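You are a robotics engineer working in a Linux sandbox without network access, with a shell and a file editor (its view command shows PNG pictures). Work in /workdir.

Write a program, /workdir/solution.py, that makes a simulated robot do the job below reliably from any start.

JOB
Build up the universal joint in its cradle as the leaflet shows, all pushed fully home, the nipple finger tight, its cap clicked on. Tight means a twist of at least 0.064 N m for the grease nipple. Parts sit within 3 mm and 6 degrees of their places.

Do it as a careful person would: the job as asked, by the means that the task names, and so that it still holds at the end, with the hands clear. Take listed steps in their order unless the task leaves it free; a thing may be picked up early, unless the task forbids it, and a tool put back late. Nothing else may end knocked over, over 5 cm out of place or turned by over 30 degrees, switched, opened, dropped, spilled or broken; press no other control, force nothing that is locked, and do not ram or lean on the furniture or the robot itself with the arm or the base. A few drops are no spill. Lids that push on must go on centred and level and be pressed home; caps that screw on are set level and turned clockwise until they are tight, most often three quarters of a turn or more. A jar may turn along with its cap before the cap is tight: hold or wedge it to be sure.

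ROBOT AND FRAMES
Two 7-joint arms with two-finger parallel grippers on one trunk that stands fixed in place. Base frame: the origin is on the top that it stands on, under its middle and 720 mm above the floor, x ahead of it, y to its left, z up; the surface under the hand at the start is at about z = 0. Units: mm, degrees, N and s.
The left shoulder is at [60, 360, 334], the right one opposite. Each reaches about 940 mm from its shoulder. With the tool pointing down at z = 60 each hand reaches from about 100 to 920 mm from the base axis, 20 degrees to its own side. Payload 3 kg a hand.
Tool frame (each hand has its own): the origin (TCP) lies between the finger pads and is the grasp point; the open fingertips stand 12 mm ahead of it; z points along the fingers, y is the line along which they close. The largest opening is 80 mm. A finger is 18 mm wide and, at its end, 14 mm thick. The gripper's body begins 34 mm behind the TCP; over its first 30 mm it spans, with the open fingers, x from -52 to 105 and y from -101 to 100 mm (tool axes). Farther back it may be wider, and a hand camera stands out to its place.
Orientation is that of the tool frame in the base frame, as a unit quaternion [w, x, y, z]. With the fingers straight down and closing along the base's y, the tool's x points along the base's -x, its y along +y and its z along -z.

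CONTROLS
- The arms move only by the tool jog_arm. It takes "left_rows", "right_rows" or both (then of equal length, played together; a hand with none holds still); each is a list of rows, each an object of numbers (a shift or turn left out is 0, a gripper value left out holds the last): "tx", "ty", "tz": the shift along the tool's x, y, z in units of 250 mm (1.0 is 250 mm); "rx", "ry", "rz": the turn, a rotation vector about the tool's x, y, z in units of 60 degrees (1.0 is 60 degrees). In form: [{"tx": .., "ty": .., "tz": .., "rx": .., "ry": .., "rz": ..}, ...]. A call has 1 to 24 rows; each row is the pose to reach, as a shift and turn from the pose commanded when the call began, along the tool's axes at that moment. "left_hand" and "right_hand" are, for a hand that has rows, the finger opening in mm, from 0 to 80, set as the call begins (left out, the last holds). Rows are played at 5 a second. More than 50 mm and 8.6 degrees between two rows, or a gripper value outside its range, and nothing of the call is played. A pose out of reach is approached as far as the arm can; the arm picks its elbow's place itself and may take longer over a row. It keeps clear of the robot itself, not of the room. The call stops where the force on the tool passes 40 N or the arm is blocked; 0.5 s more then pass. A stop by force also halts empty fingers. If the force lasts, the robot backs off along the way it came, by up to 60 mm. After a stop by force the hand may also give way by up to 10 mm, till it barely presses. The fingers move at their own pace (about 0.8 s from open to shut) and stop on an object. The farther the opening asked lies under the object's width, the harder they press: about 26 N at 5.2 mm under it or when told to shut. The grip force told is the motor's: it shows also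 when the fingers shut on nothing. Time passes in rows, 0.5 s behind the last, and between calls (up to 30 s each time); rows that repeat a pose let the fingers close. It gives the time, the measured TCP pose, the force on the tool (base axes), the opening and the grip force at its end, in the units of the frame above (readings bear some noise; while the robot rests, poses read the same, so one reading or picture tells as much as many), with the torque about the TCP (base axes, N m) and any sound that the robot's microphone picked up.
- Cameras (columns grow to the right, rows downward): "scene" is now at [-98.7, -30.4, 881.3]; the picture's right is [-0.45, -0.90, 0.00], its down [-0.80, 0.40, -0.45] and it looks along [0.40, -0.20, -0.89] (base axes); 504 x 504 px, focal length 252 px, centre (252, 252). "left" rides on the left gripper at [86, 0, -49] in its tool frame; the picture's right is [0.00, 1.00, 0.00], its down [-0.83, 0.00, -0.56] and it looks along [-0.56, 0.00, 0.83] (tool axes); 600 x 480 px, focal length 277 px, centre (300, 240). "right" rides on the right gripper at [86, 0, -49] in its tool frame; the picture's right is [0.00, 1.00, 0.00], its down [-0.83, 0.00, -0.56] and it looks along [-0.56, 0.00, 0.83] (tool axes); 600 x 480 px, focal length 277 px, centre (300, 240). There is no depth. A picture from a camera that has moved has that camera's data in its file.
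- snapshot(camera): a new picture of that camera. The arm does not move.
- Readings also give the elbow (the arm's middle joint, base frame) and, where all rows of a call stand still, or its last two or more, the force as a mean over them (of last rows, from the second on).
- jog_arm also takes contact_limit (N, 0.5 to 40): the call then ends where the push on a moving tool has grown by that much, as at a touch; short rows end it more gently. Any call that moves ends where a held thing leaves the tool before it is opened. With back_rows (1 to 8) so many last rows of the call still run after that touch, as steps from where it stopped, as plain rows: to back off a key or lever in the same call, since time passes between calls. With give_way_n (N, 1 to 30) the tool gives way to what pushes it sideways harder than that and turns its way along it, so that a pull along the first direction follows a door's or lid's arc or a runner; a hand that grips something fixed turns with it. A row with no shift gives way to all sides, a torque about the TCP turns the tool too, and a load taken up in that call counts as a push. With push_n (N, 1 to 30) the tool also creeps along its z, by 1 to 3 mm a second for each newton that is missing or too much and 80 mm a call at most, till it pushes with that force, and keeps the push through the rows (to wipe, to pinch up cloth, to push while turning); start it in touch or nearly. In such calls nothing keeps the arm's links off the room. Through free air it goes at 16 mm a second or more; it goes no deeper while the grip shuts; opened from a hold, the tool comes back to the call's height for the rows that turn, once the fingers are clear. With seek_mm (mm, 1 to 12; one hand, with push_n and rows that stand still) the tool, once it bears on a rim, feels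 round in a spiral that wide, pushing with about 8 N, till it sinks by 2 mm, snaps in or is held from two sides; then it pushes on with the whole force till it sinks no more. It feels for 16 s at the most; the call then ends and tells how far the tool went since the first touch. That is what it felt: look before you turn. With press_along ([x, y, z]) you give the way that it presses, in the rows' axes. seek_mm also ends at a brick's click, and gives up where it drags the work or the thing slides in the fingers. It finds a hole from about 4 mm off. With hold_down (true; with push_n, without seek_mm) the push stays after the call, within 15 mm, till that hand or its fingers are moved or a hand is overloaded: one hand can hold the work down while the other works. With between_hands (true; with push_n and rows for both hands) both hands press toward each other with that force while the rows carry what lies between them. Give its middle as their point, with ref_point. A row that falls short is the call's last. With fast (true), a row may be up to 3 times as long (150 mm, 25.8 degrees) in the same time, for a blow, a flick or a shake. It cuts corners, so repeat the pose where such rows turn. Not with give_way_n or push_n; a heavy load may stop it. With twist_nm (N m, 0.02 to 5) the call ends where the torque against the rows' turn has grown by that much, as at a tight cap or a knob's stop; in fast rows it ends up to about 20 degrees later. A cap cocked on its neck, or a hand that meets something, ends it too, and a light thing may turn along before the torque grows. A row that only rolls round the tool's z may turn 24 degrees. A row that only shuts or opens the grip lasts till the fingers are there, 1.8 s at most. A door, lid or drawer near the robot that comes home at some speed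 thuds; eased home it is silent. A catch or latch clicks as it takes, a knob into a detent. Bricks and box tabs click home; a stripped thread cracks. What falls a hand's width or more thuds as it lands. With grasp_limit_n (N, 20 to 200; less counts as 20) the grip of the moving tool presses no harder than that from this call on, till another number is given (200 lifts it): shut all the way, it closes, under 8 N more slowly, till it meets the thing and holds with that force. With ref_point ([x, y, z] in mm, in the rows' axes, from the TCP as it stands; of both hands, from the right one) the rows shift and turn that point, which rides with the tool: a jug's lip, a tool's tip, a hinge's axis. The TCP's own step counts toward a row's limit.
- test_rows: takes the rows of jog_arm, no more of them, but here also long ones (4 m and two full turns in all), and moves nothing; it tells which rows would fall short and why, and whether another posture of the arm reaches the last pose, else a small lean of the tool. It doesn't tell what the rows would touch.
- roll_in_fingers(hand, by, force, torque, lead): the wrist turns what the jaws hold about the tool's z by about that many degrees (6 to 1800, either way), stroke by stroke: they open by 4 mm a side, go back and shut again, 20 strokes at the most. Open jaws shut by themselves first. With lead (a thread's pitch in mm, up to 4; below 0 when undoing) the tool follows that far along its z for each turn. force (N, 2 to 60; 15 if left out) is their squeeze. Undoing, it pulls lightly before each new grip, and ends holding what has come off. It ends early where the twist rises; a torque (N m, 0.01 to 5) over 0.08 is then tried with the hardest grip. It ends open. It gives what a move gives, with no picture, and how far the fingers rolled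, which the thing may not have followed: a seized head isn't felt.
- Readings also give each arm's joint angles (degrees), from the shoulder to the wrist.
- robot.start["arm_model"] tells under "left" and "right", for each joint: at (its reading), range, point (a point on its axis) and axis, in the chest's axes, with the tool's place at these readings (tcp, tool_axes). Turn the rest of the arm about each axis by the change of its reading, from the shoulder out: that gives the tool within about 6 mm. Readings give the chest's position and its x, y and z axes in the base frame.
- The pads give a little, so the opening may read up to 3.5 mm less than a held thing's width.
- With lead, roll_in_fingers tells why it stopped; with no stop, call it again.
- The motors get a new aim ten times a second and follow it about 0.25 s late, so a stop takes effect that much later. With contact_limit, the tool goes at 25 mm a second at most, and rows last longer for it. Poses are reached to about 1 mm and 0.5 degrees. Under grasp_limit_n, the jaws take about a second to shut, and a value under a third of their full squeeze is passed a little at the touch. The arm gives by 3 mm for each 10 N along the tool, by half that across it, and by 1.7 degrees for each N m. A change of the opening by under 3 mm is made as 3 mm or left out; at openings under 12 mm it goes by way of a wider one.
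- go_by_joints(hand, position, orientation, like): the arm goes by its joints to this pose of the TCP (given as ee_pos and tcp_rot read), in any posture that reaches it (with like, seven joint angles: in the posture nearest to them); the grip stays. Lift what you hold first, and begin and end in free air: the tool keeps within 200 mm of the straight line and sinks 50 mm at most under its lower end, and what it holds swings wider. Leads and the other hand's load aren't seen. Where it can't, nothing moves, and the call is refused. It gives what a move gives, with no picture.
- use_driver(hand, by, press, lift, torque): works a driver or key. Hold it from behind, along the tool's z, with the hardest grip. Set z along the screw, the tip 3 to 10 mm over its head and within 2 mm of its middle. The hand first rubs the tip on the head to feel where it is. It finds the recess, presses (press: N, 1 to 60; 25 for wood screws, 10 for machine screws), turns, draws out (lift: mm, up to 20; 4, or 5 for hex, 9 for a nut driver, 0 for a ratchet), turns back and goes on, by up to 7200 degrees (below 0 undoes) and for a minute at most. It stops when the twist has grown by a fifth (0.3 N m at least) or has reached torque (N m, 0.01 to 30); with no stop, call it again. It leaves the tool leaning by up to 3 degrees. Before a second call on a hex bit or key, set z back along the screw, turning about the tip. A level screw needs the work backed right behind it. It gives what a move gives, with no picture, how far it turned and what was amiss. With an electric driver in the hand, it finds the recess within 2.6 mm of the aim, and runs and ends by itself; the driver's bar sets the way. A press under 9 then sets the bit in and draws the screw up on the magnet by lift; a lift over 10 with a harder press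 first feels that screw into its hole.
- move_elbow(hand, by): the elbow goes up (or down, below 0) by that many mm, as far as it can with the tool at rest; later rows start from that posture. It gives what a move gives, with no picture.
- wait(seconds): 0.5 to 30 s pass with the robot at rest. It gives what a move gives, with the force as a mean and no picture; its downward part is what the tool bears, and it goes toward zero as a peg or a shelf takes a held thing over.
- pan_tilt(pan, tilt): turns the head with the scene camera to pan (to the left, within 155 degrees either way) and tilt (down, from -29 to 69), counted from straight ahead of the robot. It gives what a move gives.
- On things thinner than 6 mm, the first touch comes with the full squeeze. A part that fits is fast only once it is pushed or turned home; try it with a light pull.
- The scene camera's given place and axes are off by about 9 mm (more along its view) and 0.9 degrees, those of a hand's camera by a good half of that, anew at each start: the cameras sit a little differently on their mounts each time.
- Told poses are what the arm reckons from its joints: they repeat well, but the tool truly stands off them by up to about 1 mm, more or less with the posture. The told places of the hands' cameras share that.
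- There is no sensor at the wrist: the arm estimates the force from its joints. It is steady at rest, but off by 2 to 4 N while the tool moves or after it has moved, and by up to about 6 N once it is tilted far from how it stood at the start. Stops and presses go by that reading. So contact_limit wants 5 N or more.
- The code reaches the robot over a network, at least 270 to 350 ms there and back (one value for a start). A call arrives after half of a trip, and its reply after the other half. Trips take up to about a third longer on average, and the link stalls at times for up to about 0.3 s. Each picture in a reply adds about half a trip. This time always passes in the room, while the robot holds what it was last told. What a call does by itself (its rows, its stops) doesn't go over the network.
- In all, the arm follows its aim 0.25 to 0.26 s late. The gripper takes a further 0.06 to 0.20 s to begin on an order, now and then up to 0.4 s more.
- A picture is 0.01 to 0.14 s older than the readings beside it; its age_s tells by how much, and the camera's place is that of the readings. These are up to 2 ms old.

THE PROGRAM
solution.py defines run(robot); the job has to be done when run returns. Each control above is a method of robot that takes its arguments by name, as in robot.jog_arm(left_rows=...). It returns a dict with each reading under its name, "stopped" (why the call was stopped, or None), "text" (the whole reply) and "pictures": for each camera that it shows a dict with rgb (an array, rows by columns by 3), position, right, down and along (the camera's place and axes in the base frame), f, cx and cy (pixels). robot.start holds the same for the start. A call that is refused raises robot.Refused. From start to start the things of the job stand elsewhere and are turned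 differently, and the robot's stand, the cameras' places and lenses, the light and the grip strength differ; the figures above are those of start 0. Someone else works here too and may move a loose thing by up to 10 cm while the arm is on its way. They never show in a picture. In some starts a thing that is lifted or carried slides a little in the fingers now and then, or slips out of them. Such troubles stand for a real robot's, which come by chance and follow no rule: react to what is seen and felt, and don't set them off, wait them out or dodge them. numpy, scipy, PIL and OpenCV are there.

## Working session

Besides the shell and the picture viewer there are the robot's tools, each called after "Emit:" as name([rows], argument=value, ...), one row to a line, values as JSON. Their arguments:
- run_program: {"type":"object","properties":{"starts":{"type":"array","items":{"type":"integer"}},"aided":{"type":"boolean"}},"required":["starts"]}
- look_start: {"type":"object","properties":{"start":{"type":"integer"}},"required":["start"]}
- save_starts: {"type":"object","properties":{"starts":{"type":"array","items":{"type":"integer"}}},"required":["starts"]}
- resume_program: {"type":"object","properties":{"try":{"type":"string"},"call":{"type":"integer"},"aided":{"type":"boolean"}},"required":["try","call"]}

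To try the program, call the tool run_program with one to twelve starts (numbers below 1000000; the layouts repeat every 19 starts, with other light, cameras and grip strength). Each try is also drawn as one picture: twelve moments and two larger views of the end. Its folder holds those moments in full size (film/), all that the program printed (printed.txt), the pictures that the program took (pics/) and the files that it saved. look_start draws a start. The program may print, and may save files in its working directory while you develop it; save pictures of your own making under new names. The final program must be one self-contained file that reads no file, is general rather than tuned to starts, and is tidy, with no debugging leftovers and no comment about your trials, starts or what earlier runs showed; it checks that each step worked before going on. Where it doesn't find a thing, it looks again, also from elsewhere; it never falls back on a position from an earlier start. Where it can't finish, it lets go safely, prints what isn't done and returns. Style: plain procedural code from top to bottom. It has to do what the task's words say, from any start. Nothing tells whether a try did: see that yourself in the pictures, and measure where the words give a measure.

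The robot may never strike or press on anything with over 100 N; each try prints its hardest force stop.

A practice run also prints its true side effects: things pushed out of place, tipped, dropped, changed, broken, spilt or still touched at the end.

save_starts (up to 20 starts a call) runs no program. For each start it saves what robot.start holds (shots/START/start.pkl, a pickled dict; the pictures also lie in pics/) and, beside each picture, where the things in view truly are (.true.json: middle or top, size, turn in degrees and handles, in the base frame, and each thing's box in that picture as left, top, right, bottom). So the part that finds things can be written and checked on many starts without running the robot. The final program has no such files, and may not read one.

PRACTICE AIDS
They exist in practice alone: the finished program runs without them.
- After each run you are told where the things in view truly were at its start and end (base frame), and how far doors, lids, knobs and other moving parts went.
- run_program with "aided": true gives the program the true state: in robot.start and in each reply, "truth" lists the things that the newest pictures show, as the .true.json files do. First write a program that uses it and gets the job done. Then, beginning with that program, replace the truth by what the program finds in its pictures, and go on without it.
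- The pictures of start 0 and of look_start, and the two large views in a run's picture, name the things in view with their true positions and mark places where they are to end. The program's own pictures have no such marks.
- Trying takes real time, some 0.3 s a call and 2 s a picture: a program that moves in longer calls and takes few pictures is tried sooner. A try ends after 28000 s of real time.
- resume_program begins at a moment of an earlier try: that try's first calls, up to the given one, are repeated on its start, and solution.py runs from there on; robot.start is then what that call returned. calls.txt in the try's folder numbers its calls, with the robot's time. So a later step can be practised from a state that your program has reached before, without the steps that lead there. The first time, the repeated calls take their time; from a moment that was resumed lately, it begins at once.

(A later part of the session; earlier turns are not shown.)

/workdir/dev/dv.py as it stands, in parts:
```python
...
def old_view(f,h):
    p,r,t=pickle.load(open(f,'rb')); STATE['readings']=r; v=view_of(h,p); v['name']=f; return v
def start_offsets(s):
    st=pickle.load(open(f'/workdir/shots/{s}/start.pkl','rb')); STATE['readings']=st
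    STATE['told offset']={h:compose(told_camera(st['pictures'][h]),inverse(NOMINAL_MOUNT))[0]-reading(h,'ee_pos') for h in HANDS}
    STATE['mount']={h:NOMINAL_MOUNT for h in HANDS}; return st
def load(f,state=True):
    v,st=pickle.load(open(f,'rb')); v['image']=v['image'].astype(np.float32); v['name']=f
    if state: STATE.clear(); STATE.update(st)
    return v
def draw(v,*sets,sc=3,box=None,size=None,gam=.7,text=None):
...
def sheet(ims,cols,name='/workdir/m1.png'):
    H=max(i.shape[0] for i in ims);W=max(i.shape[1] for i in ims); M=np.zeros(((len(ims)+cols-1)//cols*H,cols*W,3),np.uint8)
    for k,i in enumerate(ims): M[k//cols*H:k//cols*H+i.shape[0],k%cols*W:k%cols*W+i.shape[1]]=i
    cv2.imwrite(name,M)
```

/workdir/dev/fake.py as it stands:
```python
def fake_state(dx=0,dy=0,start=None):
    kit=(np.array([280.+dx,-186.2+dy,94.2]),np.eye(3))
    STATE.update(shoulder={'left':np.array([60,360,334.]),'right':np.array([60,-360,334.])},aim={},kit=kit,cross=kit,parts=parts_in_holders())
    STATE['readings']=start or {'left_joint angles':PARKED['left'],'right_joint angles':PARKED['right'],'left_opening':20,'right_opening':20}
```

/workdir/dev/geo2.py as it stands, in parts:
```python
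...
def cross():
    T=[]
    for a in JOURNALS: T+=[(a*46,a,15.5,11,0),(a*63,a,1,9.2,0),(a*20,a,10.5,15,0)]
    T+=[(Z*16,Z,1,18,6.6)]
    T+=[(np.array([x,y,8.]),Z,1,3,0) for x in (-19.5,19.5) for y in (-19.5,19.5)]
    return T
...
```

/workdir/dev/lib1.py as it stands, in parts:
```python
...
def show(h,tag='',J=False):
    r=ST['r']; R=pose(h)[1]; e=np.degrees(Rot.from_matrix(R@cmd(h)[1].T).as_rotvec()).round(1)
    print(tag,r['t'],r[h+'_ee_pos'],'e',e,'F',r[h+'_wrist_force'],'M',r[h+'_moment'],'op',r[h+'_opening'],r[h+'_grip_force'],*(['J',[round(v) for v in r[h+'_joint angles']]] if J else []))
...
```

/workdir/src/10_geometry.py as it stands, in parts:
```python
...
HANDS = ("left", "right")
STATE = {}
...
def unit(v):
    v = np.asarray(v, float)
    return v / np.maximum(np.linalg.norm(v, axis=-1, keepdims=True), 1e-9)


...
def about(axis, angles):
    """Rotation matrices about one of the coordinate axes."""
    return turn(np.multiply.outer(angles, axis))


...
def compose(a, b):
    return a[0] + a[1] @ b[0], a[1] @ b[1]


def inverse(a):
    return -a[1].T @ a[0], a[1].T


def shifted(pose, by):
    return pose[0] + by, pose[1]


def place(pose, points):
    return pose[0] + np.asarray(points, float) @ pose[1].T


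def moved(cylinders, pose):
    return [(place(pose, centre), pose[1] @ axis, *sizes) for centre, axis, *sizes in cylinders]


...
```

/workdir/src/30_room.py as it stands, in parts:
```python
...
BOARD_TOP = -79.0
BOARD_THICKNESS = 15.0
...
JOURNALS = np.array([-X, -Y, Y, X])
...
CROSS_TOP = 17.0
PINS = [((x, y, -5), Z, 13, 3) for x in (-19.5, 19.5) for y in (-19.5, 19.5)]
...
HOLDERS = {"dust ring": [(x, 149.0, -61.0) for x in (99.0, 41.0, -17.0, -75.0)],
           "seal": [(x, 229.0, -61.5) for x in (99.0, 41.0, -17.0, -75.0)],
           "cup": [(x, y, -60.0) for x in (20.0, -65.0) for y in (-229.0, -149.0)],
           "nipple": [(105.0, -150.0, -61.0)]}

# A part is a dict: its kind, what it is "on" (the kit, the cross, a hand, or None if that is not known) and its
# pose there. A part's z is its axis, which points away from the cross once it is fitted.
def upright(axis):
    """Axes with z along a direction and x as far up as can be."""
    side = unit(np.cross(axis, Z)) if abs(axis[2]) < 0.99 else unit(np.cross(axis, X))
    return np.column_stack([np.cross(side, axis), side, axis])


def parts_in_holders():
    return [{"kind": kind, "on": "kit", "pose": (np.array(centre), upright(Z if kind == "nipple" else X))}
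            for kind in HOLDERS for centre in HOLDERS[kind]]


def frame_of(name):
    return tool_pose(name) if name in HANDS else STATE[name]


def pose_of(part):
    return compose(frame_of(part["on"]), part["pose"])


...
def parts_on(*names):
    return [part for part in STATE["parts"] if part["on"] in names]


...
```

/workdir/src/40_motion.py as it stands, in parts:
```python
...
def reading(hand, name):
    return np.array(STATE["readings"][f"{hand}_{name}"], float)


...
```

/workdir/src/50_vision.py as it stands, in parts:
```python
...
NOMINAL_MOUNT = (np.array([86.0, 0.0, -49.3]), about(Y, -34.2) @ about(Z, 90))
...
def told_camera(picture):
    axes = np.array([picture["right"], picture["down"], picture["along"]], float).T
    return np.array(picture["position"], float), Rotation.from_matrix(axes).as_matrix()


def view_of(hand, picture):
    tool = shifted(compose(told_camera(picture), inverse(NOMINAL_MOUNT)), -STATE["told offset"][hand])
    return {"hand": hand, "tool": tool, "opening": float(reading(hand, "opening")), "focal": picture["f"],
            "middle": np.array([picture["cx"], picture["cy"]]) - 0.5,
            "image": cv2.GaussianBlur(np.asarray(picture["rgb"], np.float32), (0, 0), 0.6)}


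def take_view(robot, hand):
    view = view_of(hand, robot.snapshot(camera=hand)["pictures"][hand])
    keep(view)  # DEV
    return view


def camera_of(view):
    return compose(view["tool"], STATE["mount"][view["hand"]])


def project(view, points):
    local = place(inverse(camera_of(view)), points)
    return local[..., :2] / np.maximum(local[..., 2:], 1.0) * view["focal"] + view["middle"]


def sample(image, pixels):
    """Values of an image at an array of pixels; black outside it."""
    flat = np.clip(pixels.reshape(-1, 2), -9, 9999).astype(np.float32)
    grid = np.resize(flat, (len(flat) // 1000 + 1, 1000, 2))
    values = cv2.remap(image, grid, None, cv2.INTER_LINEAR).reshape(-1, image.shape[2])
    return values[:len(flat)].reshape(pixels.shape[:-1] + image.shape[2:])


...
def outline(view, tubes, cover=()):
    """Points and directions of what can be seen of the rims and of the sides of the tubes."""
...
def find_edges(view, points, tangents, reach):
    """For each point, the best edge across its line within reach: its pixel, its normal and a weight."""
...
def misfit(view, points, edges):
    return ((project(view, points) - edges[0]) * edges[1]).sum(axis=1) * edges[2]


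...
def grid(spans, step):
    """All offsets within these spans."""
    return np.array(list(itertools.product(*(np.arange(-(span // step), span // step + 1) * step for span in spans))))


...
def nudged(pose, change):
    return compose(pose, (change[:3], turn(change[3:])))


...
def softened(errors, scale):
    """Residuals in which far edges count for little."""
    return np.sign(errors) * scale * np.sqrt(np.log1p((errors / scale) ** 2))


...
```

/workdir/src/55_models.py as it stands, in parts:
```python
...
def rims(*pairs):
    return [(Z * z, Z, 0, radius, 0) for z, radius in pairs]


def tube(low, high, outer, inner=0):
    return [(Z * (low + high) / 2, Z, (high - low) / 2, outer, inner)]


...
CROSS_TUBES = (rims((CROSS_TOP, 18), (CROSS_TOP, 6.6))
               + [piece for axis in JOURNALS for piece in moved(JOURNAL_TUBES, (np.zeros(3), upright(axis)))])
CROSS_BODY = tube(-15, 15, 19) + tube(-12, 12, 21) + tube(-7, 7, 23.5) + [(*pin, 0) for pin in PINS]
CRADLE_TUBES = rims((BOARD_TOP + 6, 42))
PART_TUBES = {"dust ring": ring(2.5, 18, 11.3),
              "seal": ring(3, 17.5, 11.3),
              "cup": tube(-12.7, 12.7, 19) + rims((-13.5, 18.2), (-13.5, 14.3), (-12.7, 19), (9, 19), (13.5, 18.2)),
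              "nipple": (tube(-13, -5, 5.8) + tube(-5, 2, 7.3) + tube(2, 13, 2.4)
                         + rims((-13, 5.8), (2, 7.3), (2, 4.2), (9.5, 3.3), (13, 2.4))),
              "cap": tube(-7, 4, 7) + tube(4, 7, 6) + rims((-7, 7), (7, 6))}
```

View /workdir/m1.png

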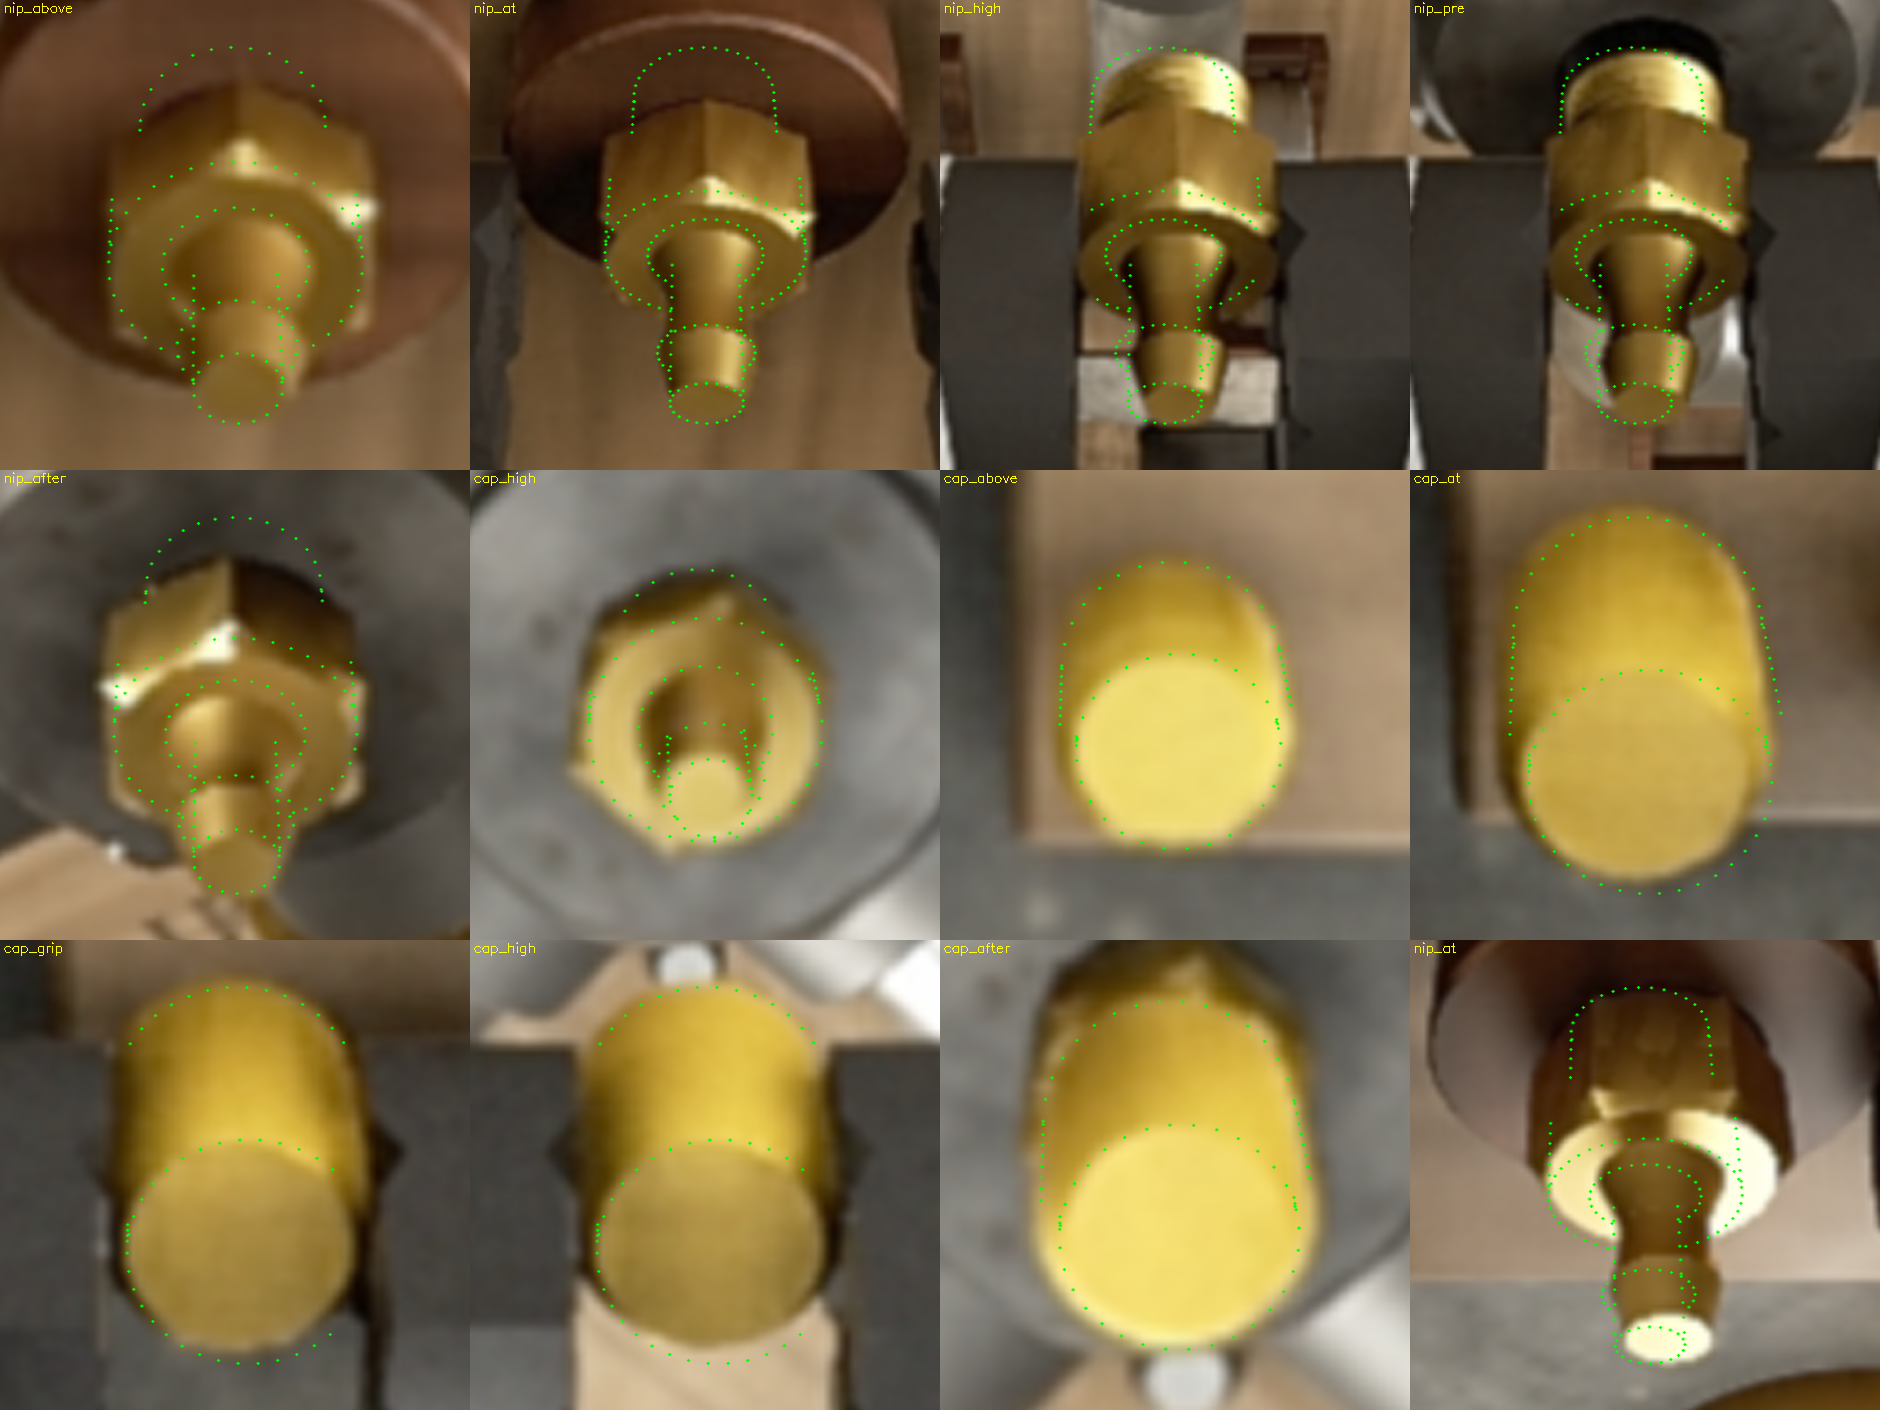

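```bash
cd /workdir; cat > dev/t_models4.py <<'E'
exec(open('/workdir/dev/dv.py').read())
fake_state(); start_offsets(0); STATE['mount']=pickle.load(open('dev/mount0.pkl','rb'))
def V(f,h): return old_view('runs/'+f+'.pkl',h)
def bundle(groups,make,p0,sp):
    x=np.r_[p0,np.zeros(3*len(groups))]; n=len(p0)
    for reach in (3,2,2,1.5,1.5):
        data=[]
        for k,(vs,poses,cov) in enumerate(groups):
            for v,pose in zip(vs,poses):
                pp=nudged(pose,np.r_[x[n+3*k:n+3*k+3],0,0,0]); T=moved(make(x[:n]),pp); T0=make(x[:n])
                for i,t in enumerate(T):
                    if t[2]: continue
                    P,Tg=outline(v,[t],T+moved(cov,pp))
                    if len(P):
                        L=place(inverse(pp),P); data.append((k,v,pose,i,unit(L*[1,1,0]),find_edges(v,P,Tg,reach)))
        def res(x):
            T0=make(x[:n]); e=[]
            for k,v,pose,i,rad,E in data:
                e.append(misfit(v,place(pose,x[n+3*k:n+3*k+3]+T0[i][0]+rad*T0[i][3]),E))
            return np.r_[softened(np.concatenate(e),reach/4),(x[:n]-p0)/sp,x[n:]/.7]
        x=least_squares(res,x,max_nfev=10).x; print(x)
    ims=[]
    for k,(vs,poses,cov) in enumerate(groups):
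        for v,pose in zip(vs,poses):
            pp=nudged(pose,np.r_[x[n+3*k:n+3*k+3],0,0,0]); ims.append(draw(v,outline(v,moved(make(x[:n]),pp),moved(cov,pp))[0],size=380))
    return ims
N=(np.array([385.4,-336.2,33.]),upright(Z)); N2=(np.array([280.4,-186.2,117.]),upright(Z))
g=(np.array([1.3,0,9.]),upright(-Z)); cov=tube(-14,-5,14)
a=[V('012_start0/nip_above','left'),V('012_start0/nip_at','left')]; b=[V('012_start0/nip_high','left'),V('012_start0/nip_pre','left')]
groups=[(a,[N]*2,cov),(b,[compose(v['tool'],g) for v in b],[]),([V('012_start0/nip_after','left')],[N2],cov),([V('013_start0/cap_high','right')],[shifted(N2,[-.5,.7,0])],cov),
  ([V('007_start0/nip_above','right'),V('007_start0/nip_at','right')],[shifted(N,[-.5,.7,0])]*2,cov)]
ims=bundle(groups,lambda p:tube(-12.5,-5,5.8)+tube(-5,2,7)+tube(2,12.5,2.3)+rims((-13,p[0]),(p[1],p[2]),(p[1],p[3]),(p[4],p[5]),(13,p[6])),np.array([5.8,2.4,7.,3.8,9.5,3.3,2.3]),.7)
C=(np.array([422,-433.5,22.]),upright(Z)); g=(np.array([-.3,0,8.7]),upright(np.array([.42,0,-.91])))
b=[V('013_start0/cap_high','right'),V('013_start0/cap_lift','right')]
groups=[([V('013_start0/cap_above','right'),V('013_start0/cap_at','right')],[C]*2,[]),(b,[compose(v['tool'],g) for v in b],[]),([V('013_start0/cap_after','right')],[shifted(N2,[-.5,.7,10])],[])]
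ims+=bundle(groups,lambda p:tube(-7,4,6.8)+tube(4,7,5.6)+rims((-7,p[0]),(7,p[1]),(p[2],p[3])),np.array([7,5.8,5,7]),.7)
sheet(ims,5)
E
python3 dev/t_models4.py
```

```text
[ 5.9   2.86  7.14  4.06  9.77  3.36  2.43  0.   -0.31 -0.2  -0.69 -0.08 -0.27 -0.36  0.2   0.13  0.03 -0.36  0.17 -0.12  0.21 -0.28]
[ 5.83  2.96  7.16  4.2   9.87  3.42  2.41  0.02 -0.25 -0.19 -0.46 -0.14 -0.17 -0.37  0.23  0.13  0.07 -0.34  0.06 -0.27  0.18 -0.31]
[ 5.8   2.97  7.16  4.2   9.91  3.45  2.39  0.02 -0.27 -0.21 -0.43 -0.14 -0.16 -0.36  0.23  0.14  0.07 -0.35  0.03 -0.32  0.14 -0.31]
[ 5.77  2.97  7.15  4.19  9.89  3.42  2.38  0.01 -0.24 -0.19 -0.35 -0.14 -0.11 -0.33  0.21  0.17  0.06 -0.36  0.02 -0.34  0.05 -0.33]
[ 5.77  2.98  7.16  4.19  9.89  3.41  2.38  0.02 -0.23 -0.19 -0.34 -0.14 -0.11 -0.33  0.21  0.16  0.07 -0.36  0.   -0.38 -0.03 -0.32]
[ 7.07  5.72  4.86  6.97  0.21 -0.31 -0.94 -0.08 -0.09 -0.43 -0.2  -0.39  0.62]
[ 7.09  5.64  4.71  7.09  0.04 -0.53 -0.65 -0.08 -0.08 -0.44 -0.13 -0.34  0.36]
[ 7.11  5.6   4.71  7.08  0.03 -0.6  -0.61 -0.1  -0.05 -0.47 -0.14 -0.35  0.34]
[ 7.11  5.59  4.73  7.09 -0.04 -0.62 -0.5  -0.06 -0.04 -0.42 -0.12 -0.33  0.24]
[ 7.1   5.58  4.72  7.1  -0.05 -0.62 -0.49 -0.06 -0.03 -0.42 -0.13 -0.33  0.22]
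```

View /workdir/m1.png

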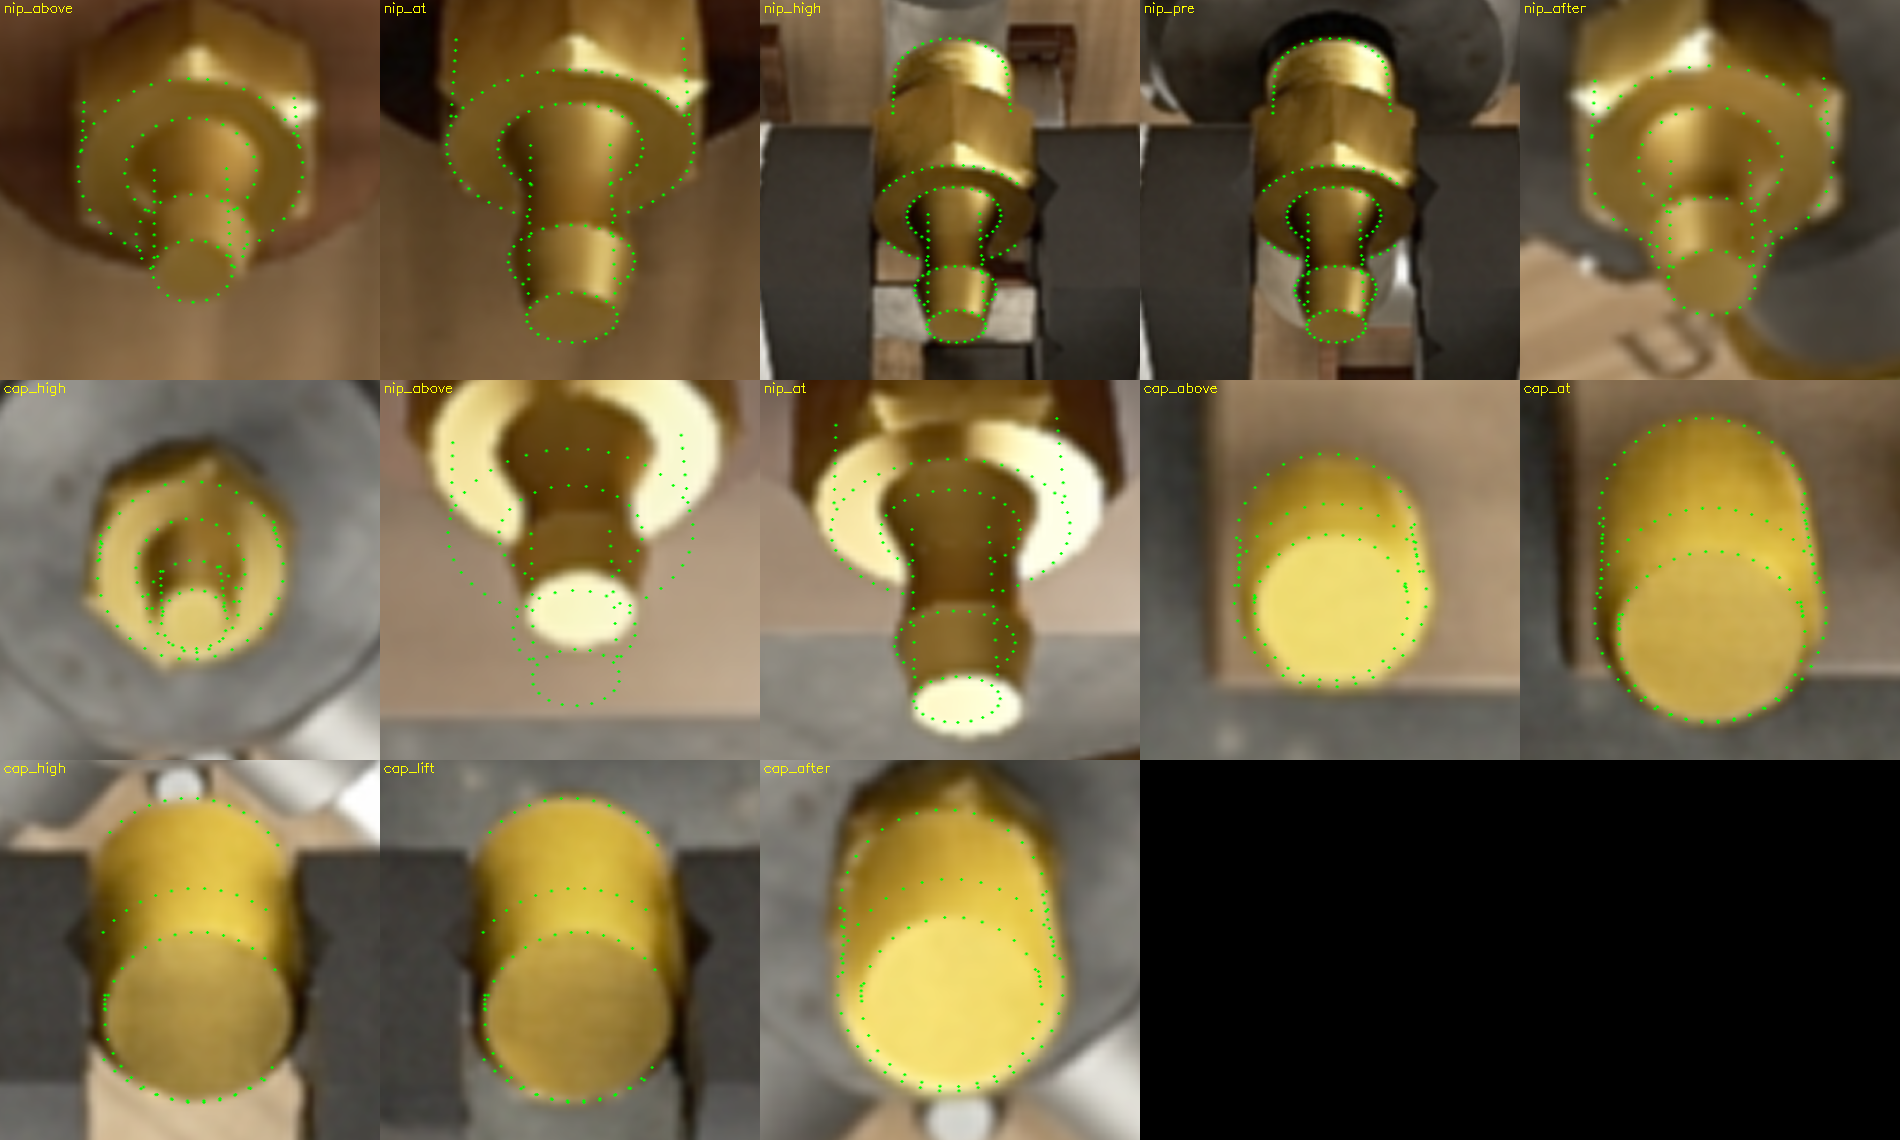

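```bash
cd /workdir; python3 - <<'E'
import pickle
st=pickle.load(open('shots/3/start.pkl','rb'))
print([k for k in st]); print(st['arm_model']['left'] if not isinstance(st['arm_model']['left'],dict) else {k:(v if k!='joints' else v[:2]) for k,v in st['arm_model']['left'].items()}); print(st['chest position'],st['chest axes'],st['head pan, tilt'], st['pictures']['scene'].keys())
E
cut -c1-330 runs/012_start0/printed.txt | tail -22; grep -n "roll_in" runs/012_start0/calls.txt | cut -c1-300; cut -c1-250 runs/013_start0/printed.txt | tail -12
```

```text
['stopped', 'text', 't', 'left_ee_pos', 'left_tcp_rot', 'left_wrist_force', 'left_moment', 'left_opening', 'left_grip_force', 'left_joint angles', 'left_elbow', 'right_ee_pos', 'right_tcp_rot', 'right_wrist_force', 'right_moment', 'right_opening', 'right_grip_force', 'right_joint angles', 'right_elbow', 'chest position', 'chest axes', 'head pan, tilt', 'pictures', 'arm_model']
{'at': [32.07, -6.55, 4.15, 113.4, 0.51, 73.12, 36.08], 'range': [[-164.0, 164.0], [-99.0, 99.0], [-164.0, 164.0], [6.0, 174.0], [-164.0, 164.0], [-33.0, 179.0], [-209.0, 119.0]], 'point': [[60.0, 360.0, 0.0], [60.0, 360.0, 0.0], [29.5, 379.1, 314.0], [95.6, 330.7, 323.4], [411.6, 99.8, 290.8], [411.6, 99.8, 290.8], [482.8, 48.0, 183.8]], 'axis': [[0.0, 0.0, -1.0], [0.5309, 0.8474, 0.0], [0.0966, -0.0605, -0.9935], [0.5904, 0.8071, 0.0082], [-0.7737, 0.5631, 0.2903], [0.5884, 0.8086, -0.0002], [0.0001, 0.0002, 1.0]], 'slides': [False, False, False, False, False, False, False], 'tcp': [482.8, 48.0, 83.8], 'tool_axes': [[-1.0, -0.0007, 0.0001], [-0.0007, 1.0, -0.0002], [-0.0001, -0.0002, -1.0]]}
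[0.0, 0.2, 333.9] [[1.0, 0.0, 0.0], [0.0, 1.0, 0.0], [0.0, 0.0, 1.0]] [-14.3, 58.3] dict_keys(['position', 'right', 'down', 'along', 'f', 'cx', 'cy', 'age_s', 'rgb'])
left_mean force: [0.69, -1.85, -0.01]
left_moment: [0.37, 0.03, 0.02]
left_opening: 24.1
left_grip_force: 0.0
left_joint angles: [23.5, 33.8, 46.0, 117.0, -36.3, 44.1, -121.0]
left_elbow: [240.9, 216.0, 564.9]
right_ee_pos: [288.0, -299.2, 645.8]
right_tcp_rot: [0.0, -0.13, 0.992, 0.001]
right_wrist_force: [0.7, 0.7, 0.5]
right_mean force: [0.73, 0.67, 0.57]
right_moment: [-0.26, 0.15, -0.13]
right_opening: 50.4
right_grip_force: 0.0
right_joint angles: [14.5, -45.0, 0.1, 110.0, 0.2, 115.0, -0.2]
right_elbow: [-100.0, -401.0, 616.1]
chest position: [-0.1, -0.0, 333.9]
chest axes: [[1.0, 0.0, 0.0], [0.0, 1.0, 0.0], [0.0, 0.0, 1.0]]
head pan, tilt: [-26.4, 63.4]
fingers rolled: 1.0
strokes: 2
stopped: the twist at the wrist rose to the torque asked for
   jog left 351.0 [280.8, -186.5, 166.8] F [1.1, -1.8, -1.3] op 24.1 0.0 J [20, 30, 50, 117, -32, 48, -124]   
156:156 280.6 s roll_in_fingers
158:158 325.5 s roll_in_fingers
160:160 337.5 s roll_in_fingers
162:162 349.1 s roll_in_fingers
   jog right 398.0 [283.0, -183.6, 136.2] F [-0.2, -1.6, 1.9] op 12.9 25.8 J [114, -41, -84, 156, -42, 69, 33]   
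   jog right 399.2 [283.0, -183.5, 136.1] F [-0.5, -2.0, 3.9] op 12.9 25.3 J [114, -41, -84, 156, -42, 69, 33]   
   jog right 400.5 [283.2, -183.5, 136.0] F [-1.1, -2.6, 7.7] op 12.9 26.2 J [114, -41, -84, 156, -42, 69, 33]   
   jog right 401.7 [283.0, -183.8, 135.1] F [-1.5, -1.4, 8.2] op 12.9 26.5 J [114, -41, -84, 156, -43, 68, 33]  {'heard': 'snap'} 
   jog right 403.0 [283.1, -183.6, 135.0] F [-2.5, -3.7, 12.1] op 12.9 26.3 J [114, -41, -84, 156, -42, 68, 33]   
   jog right 404.2 [283.2, -183.6, 134.8] F [-2.4, -4.4, 15.4] op 12.9 26.3 J [114, -41, -84, 156, -42, 68, 33]   
   jog right 405.4 [283.1, -183.5, 134.1] F [0.4, -3.7, 15.0] op 12.9 25.8 J [115, -41, -84, 156, -43, 68, 33]   
   jog right 406.7 [283.2, -183.5, 133.8] F [0.1, -4.4, 17.9] op 12.9 25.9 J [115, -41, -84, 156, -43, 68, 33]   
   jog right 407.9 [283.4, -183.0, 133.2] F [-0.3, -5.2, 21.0] op 12.9 26.2 J [115, -41, -84, 156, -43, 68, 33]   
   jog right 409.1 [283.5, -183.0, 133.1] F [-0.4, -5.7, 22.2] op 12.9 26.4 J [115, -41, -84, 156, -43, 68, 33]   
   jog right 412.1 [283.5, -183.0, 133.0] F [-0.5, -0.9, 0.1] op 29.7 0.0 J [115, -41, -84, 156, -43, 68, 33]   
   jog right 413.5 [282.2, -184.3, 167.1] F [-0.8, -0.2, -0.6] op 29.7 0.2 J [109, -44, -76, 156, -40, 74, 32]   
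```

```bash
cd /workdir; grep -n -E "^   (jog|goq|roll)|fingers rolled|strokes|left_joint angles|^stopped|left_ee_pos" runs/012_start0/printed.txt | cut -c1-200 | tail -42; sed -n '/^def run/,$p' runs/012_start0/solution.py
```

```text
3:   jog left 216.2 [385.0, -335.7, 96.6] F [0.9, -2.0, -0.4] op 30.4 0.1 J [63, 57, 4, 65, -3, 58, -24]   
4:   jog left 220.0 [386.5, -337.6, 42.3] F [1.2, -2.6, 0.0] op 30.4 0.0 J [63, 64, 4, 61, -4, 55, -24]   
5:   jog left 222.9 [386.4, -337.8, 42.1] F [0.5, -2.2, -0.3] op 14.3 25.9 J [63, 64, 4, 61, -4, 55, -24]   
7:   jog left 225.2 [386.7, -337.7, 96.9] F [0.3, -2.8, -1.2] op 14.3 26.2 J [62, 58, 4, 64, -4, 59, -24]   
8:   goq left 227.8 [478.0, -294.4, 412.1] F [-0.7, -1.0, -0.3] op 14.3 25.6 J [54, 23, 5, 87, -5, 37, -27] [-2, 0, 2, 0, -2, 0, 1]  
9:   goq left 229.7 [279.9, -185.6, 172.7] F [0.9, -1.8, -1.3] op 14.3 26.1 J [63, 19, 6, 119, -3, 43, -20] [-4, 0, 4, 0, -2, 0, 1]  
10:   jog left 232.2 [280.7, -186.5, 135.8] F [0.3, -1.0, -0.2] op 14.3 25.8 J [65, 23, 3, 119, -2, 38, -20]   
11:   jog left 234.1 [280.8, -186.6, 133.2] F [0.6, 0.0, -0.7] op 14.3 25.8 J [65, 23, 3, 119, -2, 38, -20]   
12:   jog left 235.3 [280.7, -186.7, 132.4] F [0.8, -2.8, 0.8] op 14.3 26.4 J [65, 23, 3, 119, -2, 38, -20]   
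13:   jog left 236.6 [280.8, -187.0, 131.1] F [2.1, -3.1, -2.1] op 14.3 26.1 J [65, 24, 3, 119, -2, 38, -20]   
14:   jog left 237.8 [280.9, -187.1, 131.0] F [1.9, -2.2, 0.0] op 14.3 25.8 J [65, 24, 3, 119, -2, 38, -20]   
15:   jog left 239.1 [280.9, -187.1, 131.0] F [1.5, -0.7, 2.8] op 14.3 26.4 J [65, 24, 3, 119, -2, 38, -20]   
16:   jog left 240.3 [280.9, -187.1, 131.0] F [0.9, 0.3, 5.2] op 14.3 26.1 J [65, 24, 3, 119, -2, 38, -20]   
17:   roll left 280.6 [280.9, -186.6, 129.3] F [-0.2, -1.8, -0.8] op 24.1 0.0 J [18, 37, 52, 116, -42, 47, -175]  {'fingers rolled': 720.0, 'strokes': 5} 
19:left_ee_pos: [280.9, -186.6, 129.3]
26:left_joint angles: [18.4, 37.1, 51.9, 116.4, -41.5, 46.7, -175.4]
40:fingers rolled: 720.0
41:strokes: 5
42:   roll left 325.5 [280.4, -186.4, 127.0] F [0.1, -0.8, -1.6] op 24.1 0.1 J [24, 33, 45, 117, -36, 44, -117]  {'fingers rolled': 512.0, 'strokes': 5} the twist at the wrist rose to the torque asked
44:left_ee_pos: [280.4, -186.4, 127.0]
51:left_joint angles: [24.4, 33.4, 45.2, 117.0, -35.6, 44.0, -116.9]
65:fingers rolled: 512.0
66:strokes: 5
67:stopped: the twist at the wrist rose to the torque asked for
68:   roll left 337.5 [280.5, -186.3, 126.8] F [0.1, -1.4, -0.5] op 24.1 0.0 J [24, 34, 46, 117, -36, 44, -120]  {'fingers rolled': 2.0, 'strokes': 2} the twist at the wrist rose to the torque asked f
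70:left_ee_pos: [280.5, -186.3, 126.8]
77:left_joint angles: [23.9, 33.7, 45.7, 117.0, -36.2, 44.1, -119.9]
91:fingers rolled: 2.0
92:strokes: 2
93:stopped: the twist at the wrist rose to the torque asked for
94:   roll left 349.1 [280.6, -186.4, 126.8] F [0.7, -2.0, -0.1] op 24.1 0.0 J [24, 34, 46, 117, -36, 44, -121]  {'fingers rolled': 1.0, 'strokes': 2} the twist at the wrist rose to the torque asked f
96:left_ee_pos: [280.6, -186.4, 126.8]
103:left_joint angles: [23.5, 33.8, 46.0, 117.0, -36.3, 44.1, -121.0]
117:fingers rolled: 1.0
118:strokes: 2
119:stopped: the twist at the wrist rose to the torque asked for
120:   jog left 351.0 [280.8, -186.5, 166.8] F [1.1, -1.8, -1.3] op 24.1 0.0 J [20, 30, 50, 117, -32, 48, -124]   
def run(robot):
    fake_state(start=robot.start); C=STATE['kit'][0]+[.5,0,0]; VERBOSE[0]=0
    STATE['parts']=[p for p in STATE['parts'] if length(p['centre']-[300,-415,34])>5]
    h='left'; part=STATE['parts'][-1]; print(part)
    R=about(Z,-90)@DOWN; P=(part['centre']+Z*8.5,R)
    st=[shifted(P,Z*55),P]; print(merit_of(h,st,30,part))
    assert begin_stroke(robot,h,st); VERBOSE[0]=1
    set_fingers(robot,h,30); snap(robot,h,'nip_above')
    assert move(robot,h,P,step=15,contact_limit=8); snap(robot,h,'nip_at')
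    set_fingers(robot,h,0); r=snap(robot,h,'nip_grip'); print(r.keys(),near(r,P[0],19)); part['where']='hand'; STATE['held'][h]=part
    move(robot,h,st[0],step=15); snap(robot,h,'nip_lift')
    at=lambda z:(C+Z*(17+21.5+z),R)
    st=[at(40),at(-8)]
    assert begin_stroke(robot,h,st)
    snap(robot,h,'nip_high'); move(robot,h,at(3),step=15); snap(robot,h,'nip_pre')
    for z in (1,0,-1,-2,-3,-4,-5,-6,-7,-8):
        move(robot,h,at(z),step=1.5)
        if reading(h,'wrist_force')[2]>4: break
    snap(robot,h,'nip_in')
    for k in range(4):
        r=robot.roll_in_fingers(hand=h,by=720,force=15,torque=0.08,lead=1.0); STATE['readings']=r; STATE['aim'][h]=None; debug('roll',h,r); print(r['text']); snap(robot,h,f'nip_r{k}')
    move(robot,h,shifted(tool_pose(h),Z*40)); snap(robot,h,'nip_after')
```

```bash
cd /workdir; python3 - <<'E'
s=open('/workdir/src/55_models.py').read()
a=s.index('              "nipple":')
s=s[:a]+'''              "nipple": (tube(-12.5, -5, 5.8) + tube(-5, 2.5, 7.3) + tube(3, 12.5, 2.4)
                         + rims((-13, 5.8), (3, 7.15), (3, 4.2), (9.9, 3.4), (13, 2.4))),
              "cap": tube(-7, 4.8, 7) + tube(4.8, 7, 5.6) + rims((-7, 7.1), (4.8, 7.1), (7, 5.6))}
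RINGS = ("dust ring", "seal")

# Weights of red, green and blue that bring out a colour.
TINTS = {"red": (1.0, -1.5, 0.0), "blue": (-1.0, 0.0, 1.0), "yellow": (0.0, 1.0, -1.0)}


def tint(view, colour, points):
    """How much of a colour the picture shows at these points."""
    if colour not in view:
        view[colour] = (view["image"] @ np.float32(TINTS[colour]) / (view["image"].sum(axis=-1) + 30))[..., None]
    return sample(view[colour], project(view, points))[..., 0]


def circle(radius, count):
    return about(Z, np.arange(count) * 360 / count) @ (X * radius)


def tubes_of(parts):
    return [piece for part in parts for piece in moved(PART_TUBES[part["kind"]], pose_of(part))]


def cross_model():
    """The cross and the parts that are home on it, in its own frame."""
    fitted = [part for part in parts_on("cross") if part["home"]]
    return CROSS_TUBES + moved(tubes_of(fitted), inverse(STATE["cross"]))


def cross_cover():
    """What else may hide the edges of the cross."""
    loose = [part for part in parts_on("cross", *HANDS) if not part["home"]]
    return moved(CROSS_BODY, STATE["cross"]) + tubes_of(loose)

E
open('/workdir/src/55_models.py','w').write(s)
E
python3 - <<'E'
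s=open('/workdir/src/30_room.py').read()
a=s.index('# A part is a dict'); b=s.index('def frame_of')
s=s[:a]+'''# A part is a dict: its kind, what it is "on" (the kit, the cross, a hand, or None if that is not known), its pose
# there, its holder, and whether it is home. A part's z is its axis, pointing away from the cross once it is fitted.


def upright(axis):
    """Axes with z along a direction and x as far up as can be."""
    side = unit(np.cross(axis, Z)) if abs(axis[2]) < 0.99 else unit(np.cross(axis, X))
    return np.column_stack([np.cross(side, axis), side, axis])


def list_parts():
    parts = [{"kind": "cap", "on": None, "pose": None, "holder": None, "home": False}]
    for kind, centres in HOLDERS.items():
        for centre in centres:
            holder = np.array(centre), about(Z, 30) if kind == "nipple" else upright(X)
            parts.append({"kind": kind, "on": "kit", "pose": holder, "holder": holder, "home": False})
    return parts


'''+s[b:]
open('/workdir/src/30_room.py','w').write(s)
E
sed -i 's/parts_in_holders()/list_parts()/' dev/fake.py; cat src/55_models.py | tail -30
```

```text
  File "<stdin>", line 3
    s=s[:a]+'''              "nipple": (tube(-12.5, -5, 5.8) + tube(-5, 2.5, 7.3) + tube(3, 12.5, 2.4)
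            ^
SyntaxError: unterminated triple-quoted string literal (detected at line 37)
bash: syntax error near unexpected token `'/workdir/src/55_models.py','w''
bash: `open('/workdir/src/55_models.py','w').write(s)'
```

```bash
cd /workdir; cat > src/55_models.py <<'EOF'

# ---------------------------------------------------------------- what things look like

def rims(*pairs):
    return [(Z * z, Z, 0, radius, 0) for z, radius in pairs]


def tube(low, high, outer, inner=0):
    return [(Z * (low + high) / 2, Z, (high - low) / 2, outer, inner)]


def ring(half, outer, inner):
    return tube(-half, half, outer, inner) + rims(*itertools.product((-half, half), (outer, inner)))


JOURNAL_TUBES = tube(9.5, 30.5, 15) + tube(30.5, 61.5, 11) + rims((30.5, 15), (30.5, 11), (61.5, 11), (64, 9.2))
CROSS_TUBES = (rims((CROSS_TOP, 18), (CROSS_TOP, 6.6))
               + [piece for axis in JOURNALS for piece in moved(JOURNAL_TUBES, (np.zeros(3), upright(axis)))])
CROSS_BODY = tube(-15, 15, 19) + tube(-12, 12, 21) + tube(-7, 7, 23.5) + [(*pin, 0) for pin in PINS]
CRADLE_TUBES = rims((BOARD_TOP + 6, 42))
PART_TUBES = {"dust ring": ring(2.5, 18, 11.3),
              "seal": ring(3, 17.5, 11.3),
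              "cup": tube(-12.7, 12.7, 19) + rims((-13.5, 18.2), (-13.5, 14.3), (-12.7, 19), (9, 19), (13.5, 18.2)),
              "nipple": (tube(-12.5, -5, 5.8) + tube(-5, 2.5, 7.3) + tube(3, 12.5, 2.4)
                         + rims((-13, 5.8), (3, 7.15), (3, 4.2), (9.9, 3.4), (13, 2.4))),
              "cap": tube(-7, 4.8, 7) + tube(4.8, 7, 5.6) + rims((-7, 7.1), (4.8, 7.1), (7, 5.6))}
RINGS = ("dust ring", "seal")

# Weights of red, green and blue that bring out a colour.
TINTS = {"red": (1.0, -1.5, 0.0), "blue": (-1.0, 0.0, 1.0), "yellow": (0.0, 1.0, -1.0)}


def tint(view, colour, points):
    """How much of a colour the picture shows at these points."""
    if colour not in view:
        view[colour] = (view["image"] @ np.float32(TINTS[colour]) / (view["image"].sum(axis=-1) + 30))[..., None]
    return sample(view[colour], project(view, points))[..., 0]


def circle(radius, count):
    return about(Z, np.arange(count) * 360 / count) @ (X * radius)


def tubes_of(parts):
    return [piece for part in parts for piece in moved(PART_TUBES[part["kind"]], pose_of(part))]


def cross_model():
    """The cross and the parts that are home on it, in its own frame."""
    fitted = [part for part in parts_on("cross") if part["home"]]
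    return CROSS_TUBES + moved(tubes_of(fitted), inverse(STATE["cross"]))


def cross_cover():
    """What else may hide the edges of the cross."""
    loose = [part for part in parts_on("cross", *HANDS) if not part["home"]]
    return moved(CROSS_BODY, STATE["cross"]) + tubes_of(loose)

EOF
python3 - <<'EOF'
s=open('/workdir/src/30_room.py').read()
a=s.index('# A part is a dict'); b=s.index('def frame_of')
s=s[:a]+'''# A part is a dict: its kind, what it is "on" (the kit, the cross, a hand, or None if that is not known), its pose
# there, its holder, and whether it is home. A part's z is its axis, pointing away from the cross once it is fitted.


def upright(axis):
    """Axes with z along a direction and x as far up as can be."""
    side = unit(np.cross(axis, Z)) if abs(axis[2]) < 0.99 else unit(np.cross(axis, X))
    return np.column_stack([np.cross(side, axis), side, axis])


def list_parts():
    parts = [{"kind": "cap", "on": None, "pose": None, "holder": None, "home": False}]
    for kind, centres in HOLDERS.items():
        for centre in centres:
            holder = np.array(centre), about(Z, 30) if kind == "nipple" else upright(X)
            parts.append({"kind": kind, "on": "kit", "pose": holder, "holder": holder, "home": False})
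    return parts


'''+s[b:]
open('/workdir/src/30_room.py','w').write(s)
s=open('/workdir/src/50_vision.py').read()
a=s.index('def view_of('); b=s.index('def take_view')
s=s[:a]+'''def view_of(camera, picture):
    view = {"camera": camera, "tool": told_camera(picture), "focal": picture["f"],
            "middle": np.array([picture["cx"], picture["cy"]]) - 0.5,
            "image": cv2.GaussianBlur(np.asarray(picture["rgb"], np.float32), (0, 0), 0.6)}
    if camera in HANDS:
        view["tool"] = shifted(compose(view["tool"], inverse(NOMINAL_MOUNT)), -STATE["told offset"][camera])
        view["opening"] = float(reading(camera, "opening"))
    return view


'''+s[b:]
s=s.replace('''def take_view(robot, hand):
    view = view_of(hand, robot.snapshot(camera=hand)["pictures"][hand])''','''def take_view(robot, camera):
    view = view_of(camera, robot.snapshot(camera=camera)["pictures"][camera])''')
s=s.replace('STATE["mount"][view["hand"]]','STATE["mount"][view["camera"]]')
open('/workdir/src/50_vision.py','w').write(s)
EOF
sed -i 's/parts_in_holders()/list_parts()/' dev/fake.py
sed -i "s/STATE\['mount'\]={h:NOMINAL_MOUNT for h in HANDS}/STATE['mount']={h:NOMINAL_MOUNT for h in HANDS};STATE['mount']['scene']=(np.zeros(3),np.eye(3))/" dev/dv.py
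cat > src/60_finding.py <<'EOF'

# ---------------------------------------------------------------- finding the kit

def spot_kit(view):
    """A rough pose of the kit, from the blue foot of its cradle and its row of red seals; None if they do not show."""
    spots = grid((500, 800, 0), 6) + [550, 0, BOARD_THICKNESS - BOARD_TOP]
    foot = spots[:, None] + Z * (BOARD_TOP + 6)
    blue = tint(view, "blue", foot + circle(28, 8)).mean(axis=1) - tint(view, "blue", foot + circle(58, 8)).mean(axis=1)
    best = np.argsort(-blue)[:300]
    turns = about(Z, np.arange(0, 360, 1.5))
    seals = np.array(HOLDERS["seal"]) + Z * 7
    row = np.vstack([seals, (seals[1:] + seals[:-1]) / 2])
    red = tint(view, "red", spots[best, None, None] + row @ turns.transpose(0, 2, 1))
    stripes = np.sort(red[..., :4])[..., 1:].mean(axis=-1) - red[..., 4:].mean(axis=-1)
    score = stripes + np.minimum(blue[best, None], 0.12) * 2
    spot, yaw = np.unravel_index(score.argmax(), score.shape)
    print('spot_kit', spots[best[spot]], yaw * 1.5, blue[best[spot]], stripes[spot, yaw])  # DEV
    if blue[best[spot]] > 0.05 and stripes[spot, yaw] > 0.12:
        return spots[best[spot]], turns[yaw]
    return None
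EOF
cat > dev/t_spot.py <<'EOF'
exec(open('/workdir/dev/dv.py').read())
fake_state()
for s in list(range(22))+[23]:
    st=start_offsets(s); t=time.time(); print(s,end=' '); spot_kit(view_of('scene',st['pictures']['scene']))
print(time.time()-t)
EOF
python3 dev/t_spot.py
```

```text
0 spot_kit [ 280. -180.   94.] 1.5 0.18520764 0.47392374
1 spot_kit [ 298. -246.   94.] 9.0 0.12025954 0.40832067
2 spot_kit [ 262. -294.   94.] 358.5 0.19278511 0.40301058
3 spot_kit [ 322. -186.   94.] 0.0 0.15704033 0.32720572
4 spot_kit [ 298. -324.   94.] 3.0 0.2077134 0.5089297
5 spot_kit [ 286. -198.   94.] 1.5 0.2068969 0.42197818
6 spot_kit [ 352. -252.   94.] 1.5 0.16577336 0.29120418
7 spot_kit [ 334. -204.   94.] 3.0 0.13461746 0.42119387
8 spot_kit [ 268. -198.   94.] 0.0 0.1946835 0.37346184
9 spot_kit [ 340. -246.   94.] 0.0 0.15338832 0.42302862
10 spot_kit [ 310. -240.   94.] 358.5 0.17123827 0.33912283
11 spot_kit [ 268. -222.   94.] 358.5 0.13957833 0.37500846
12 spot_kit [ 316. -168.   94.] 0.0 0.16763695 0.427217
13 spot_kit [ 304. -210.   94.] 357.0 0.15114564 0.40617853
14 spot_kit [ 322. -192.   94.] 0.0 0.18393828 0.27377
15 spot_kit [ 346. -258.   94.] 3.0 0.19064099 0.37803236
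16 spot_kit [ 262. -204.   94.] 357.0 0.13094027 0.46390778
17 spot_kit [ 316. -228.   94.] 0.0 0.20115227 0.4196548
18 spot_kit [ 334. -180.   94.] 3.0 0.17223383 0.43439567
19 spot_kit [ 268. -204.   94.] 357.0 0.14275193 0.49257988
20 spot_kit [ 340. -240.   94.] 0.0 0.17861919 0.43434715
21 spot_kit [ 292. -282.   94.] 1.5 0.23729128 0.41779736
23 spot_kit [ 280. -324.   94.] 357.0 0.16936749 0.4505654
0.10869550704956055
```

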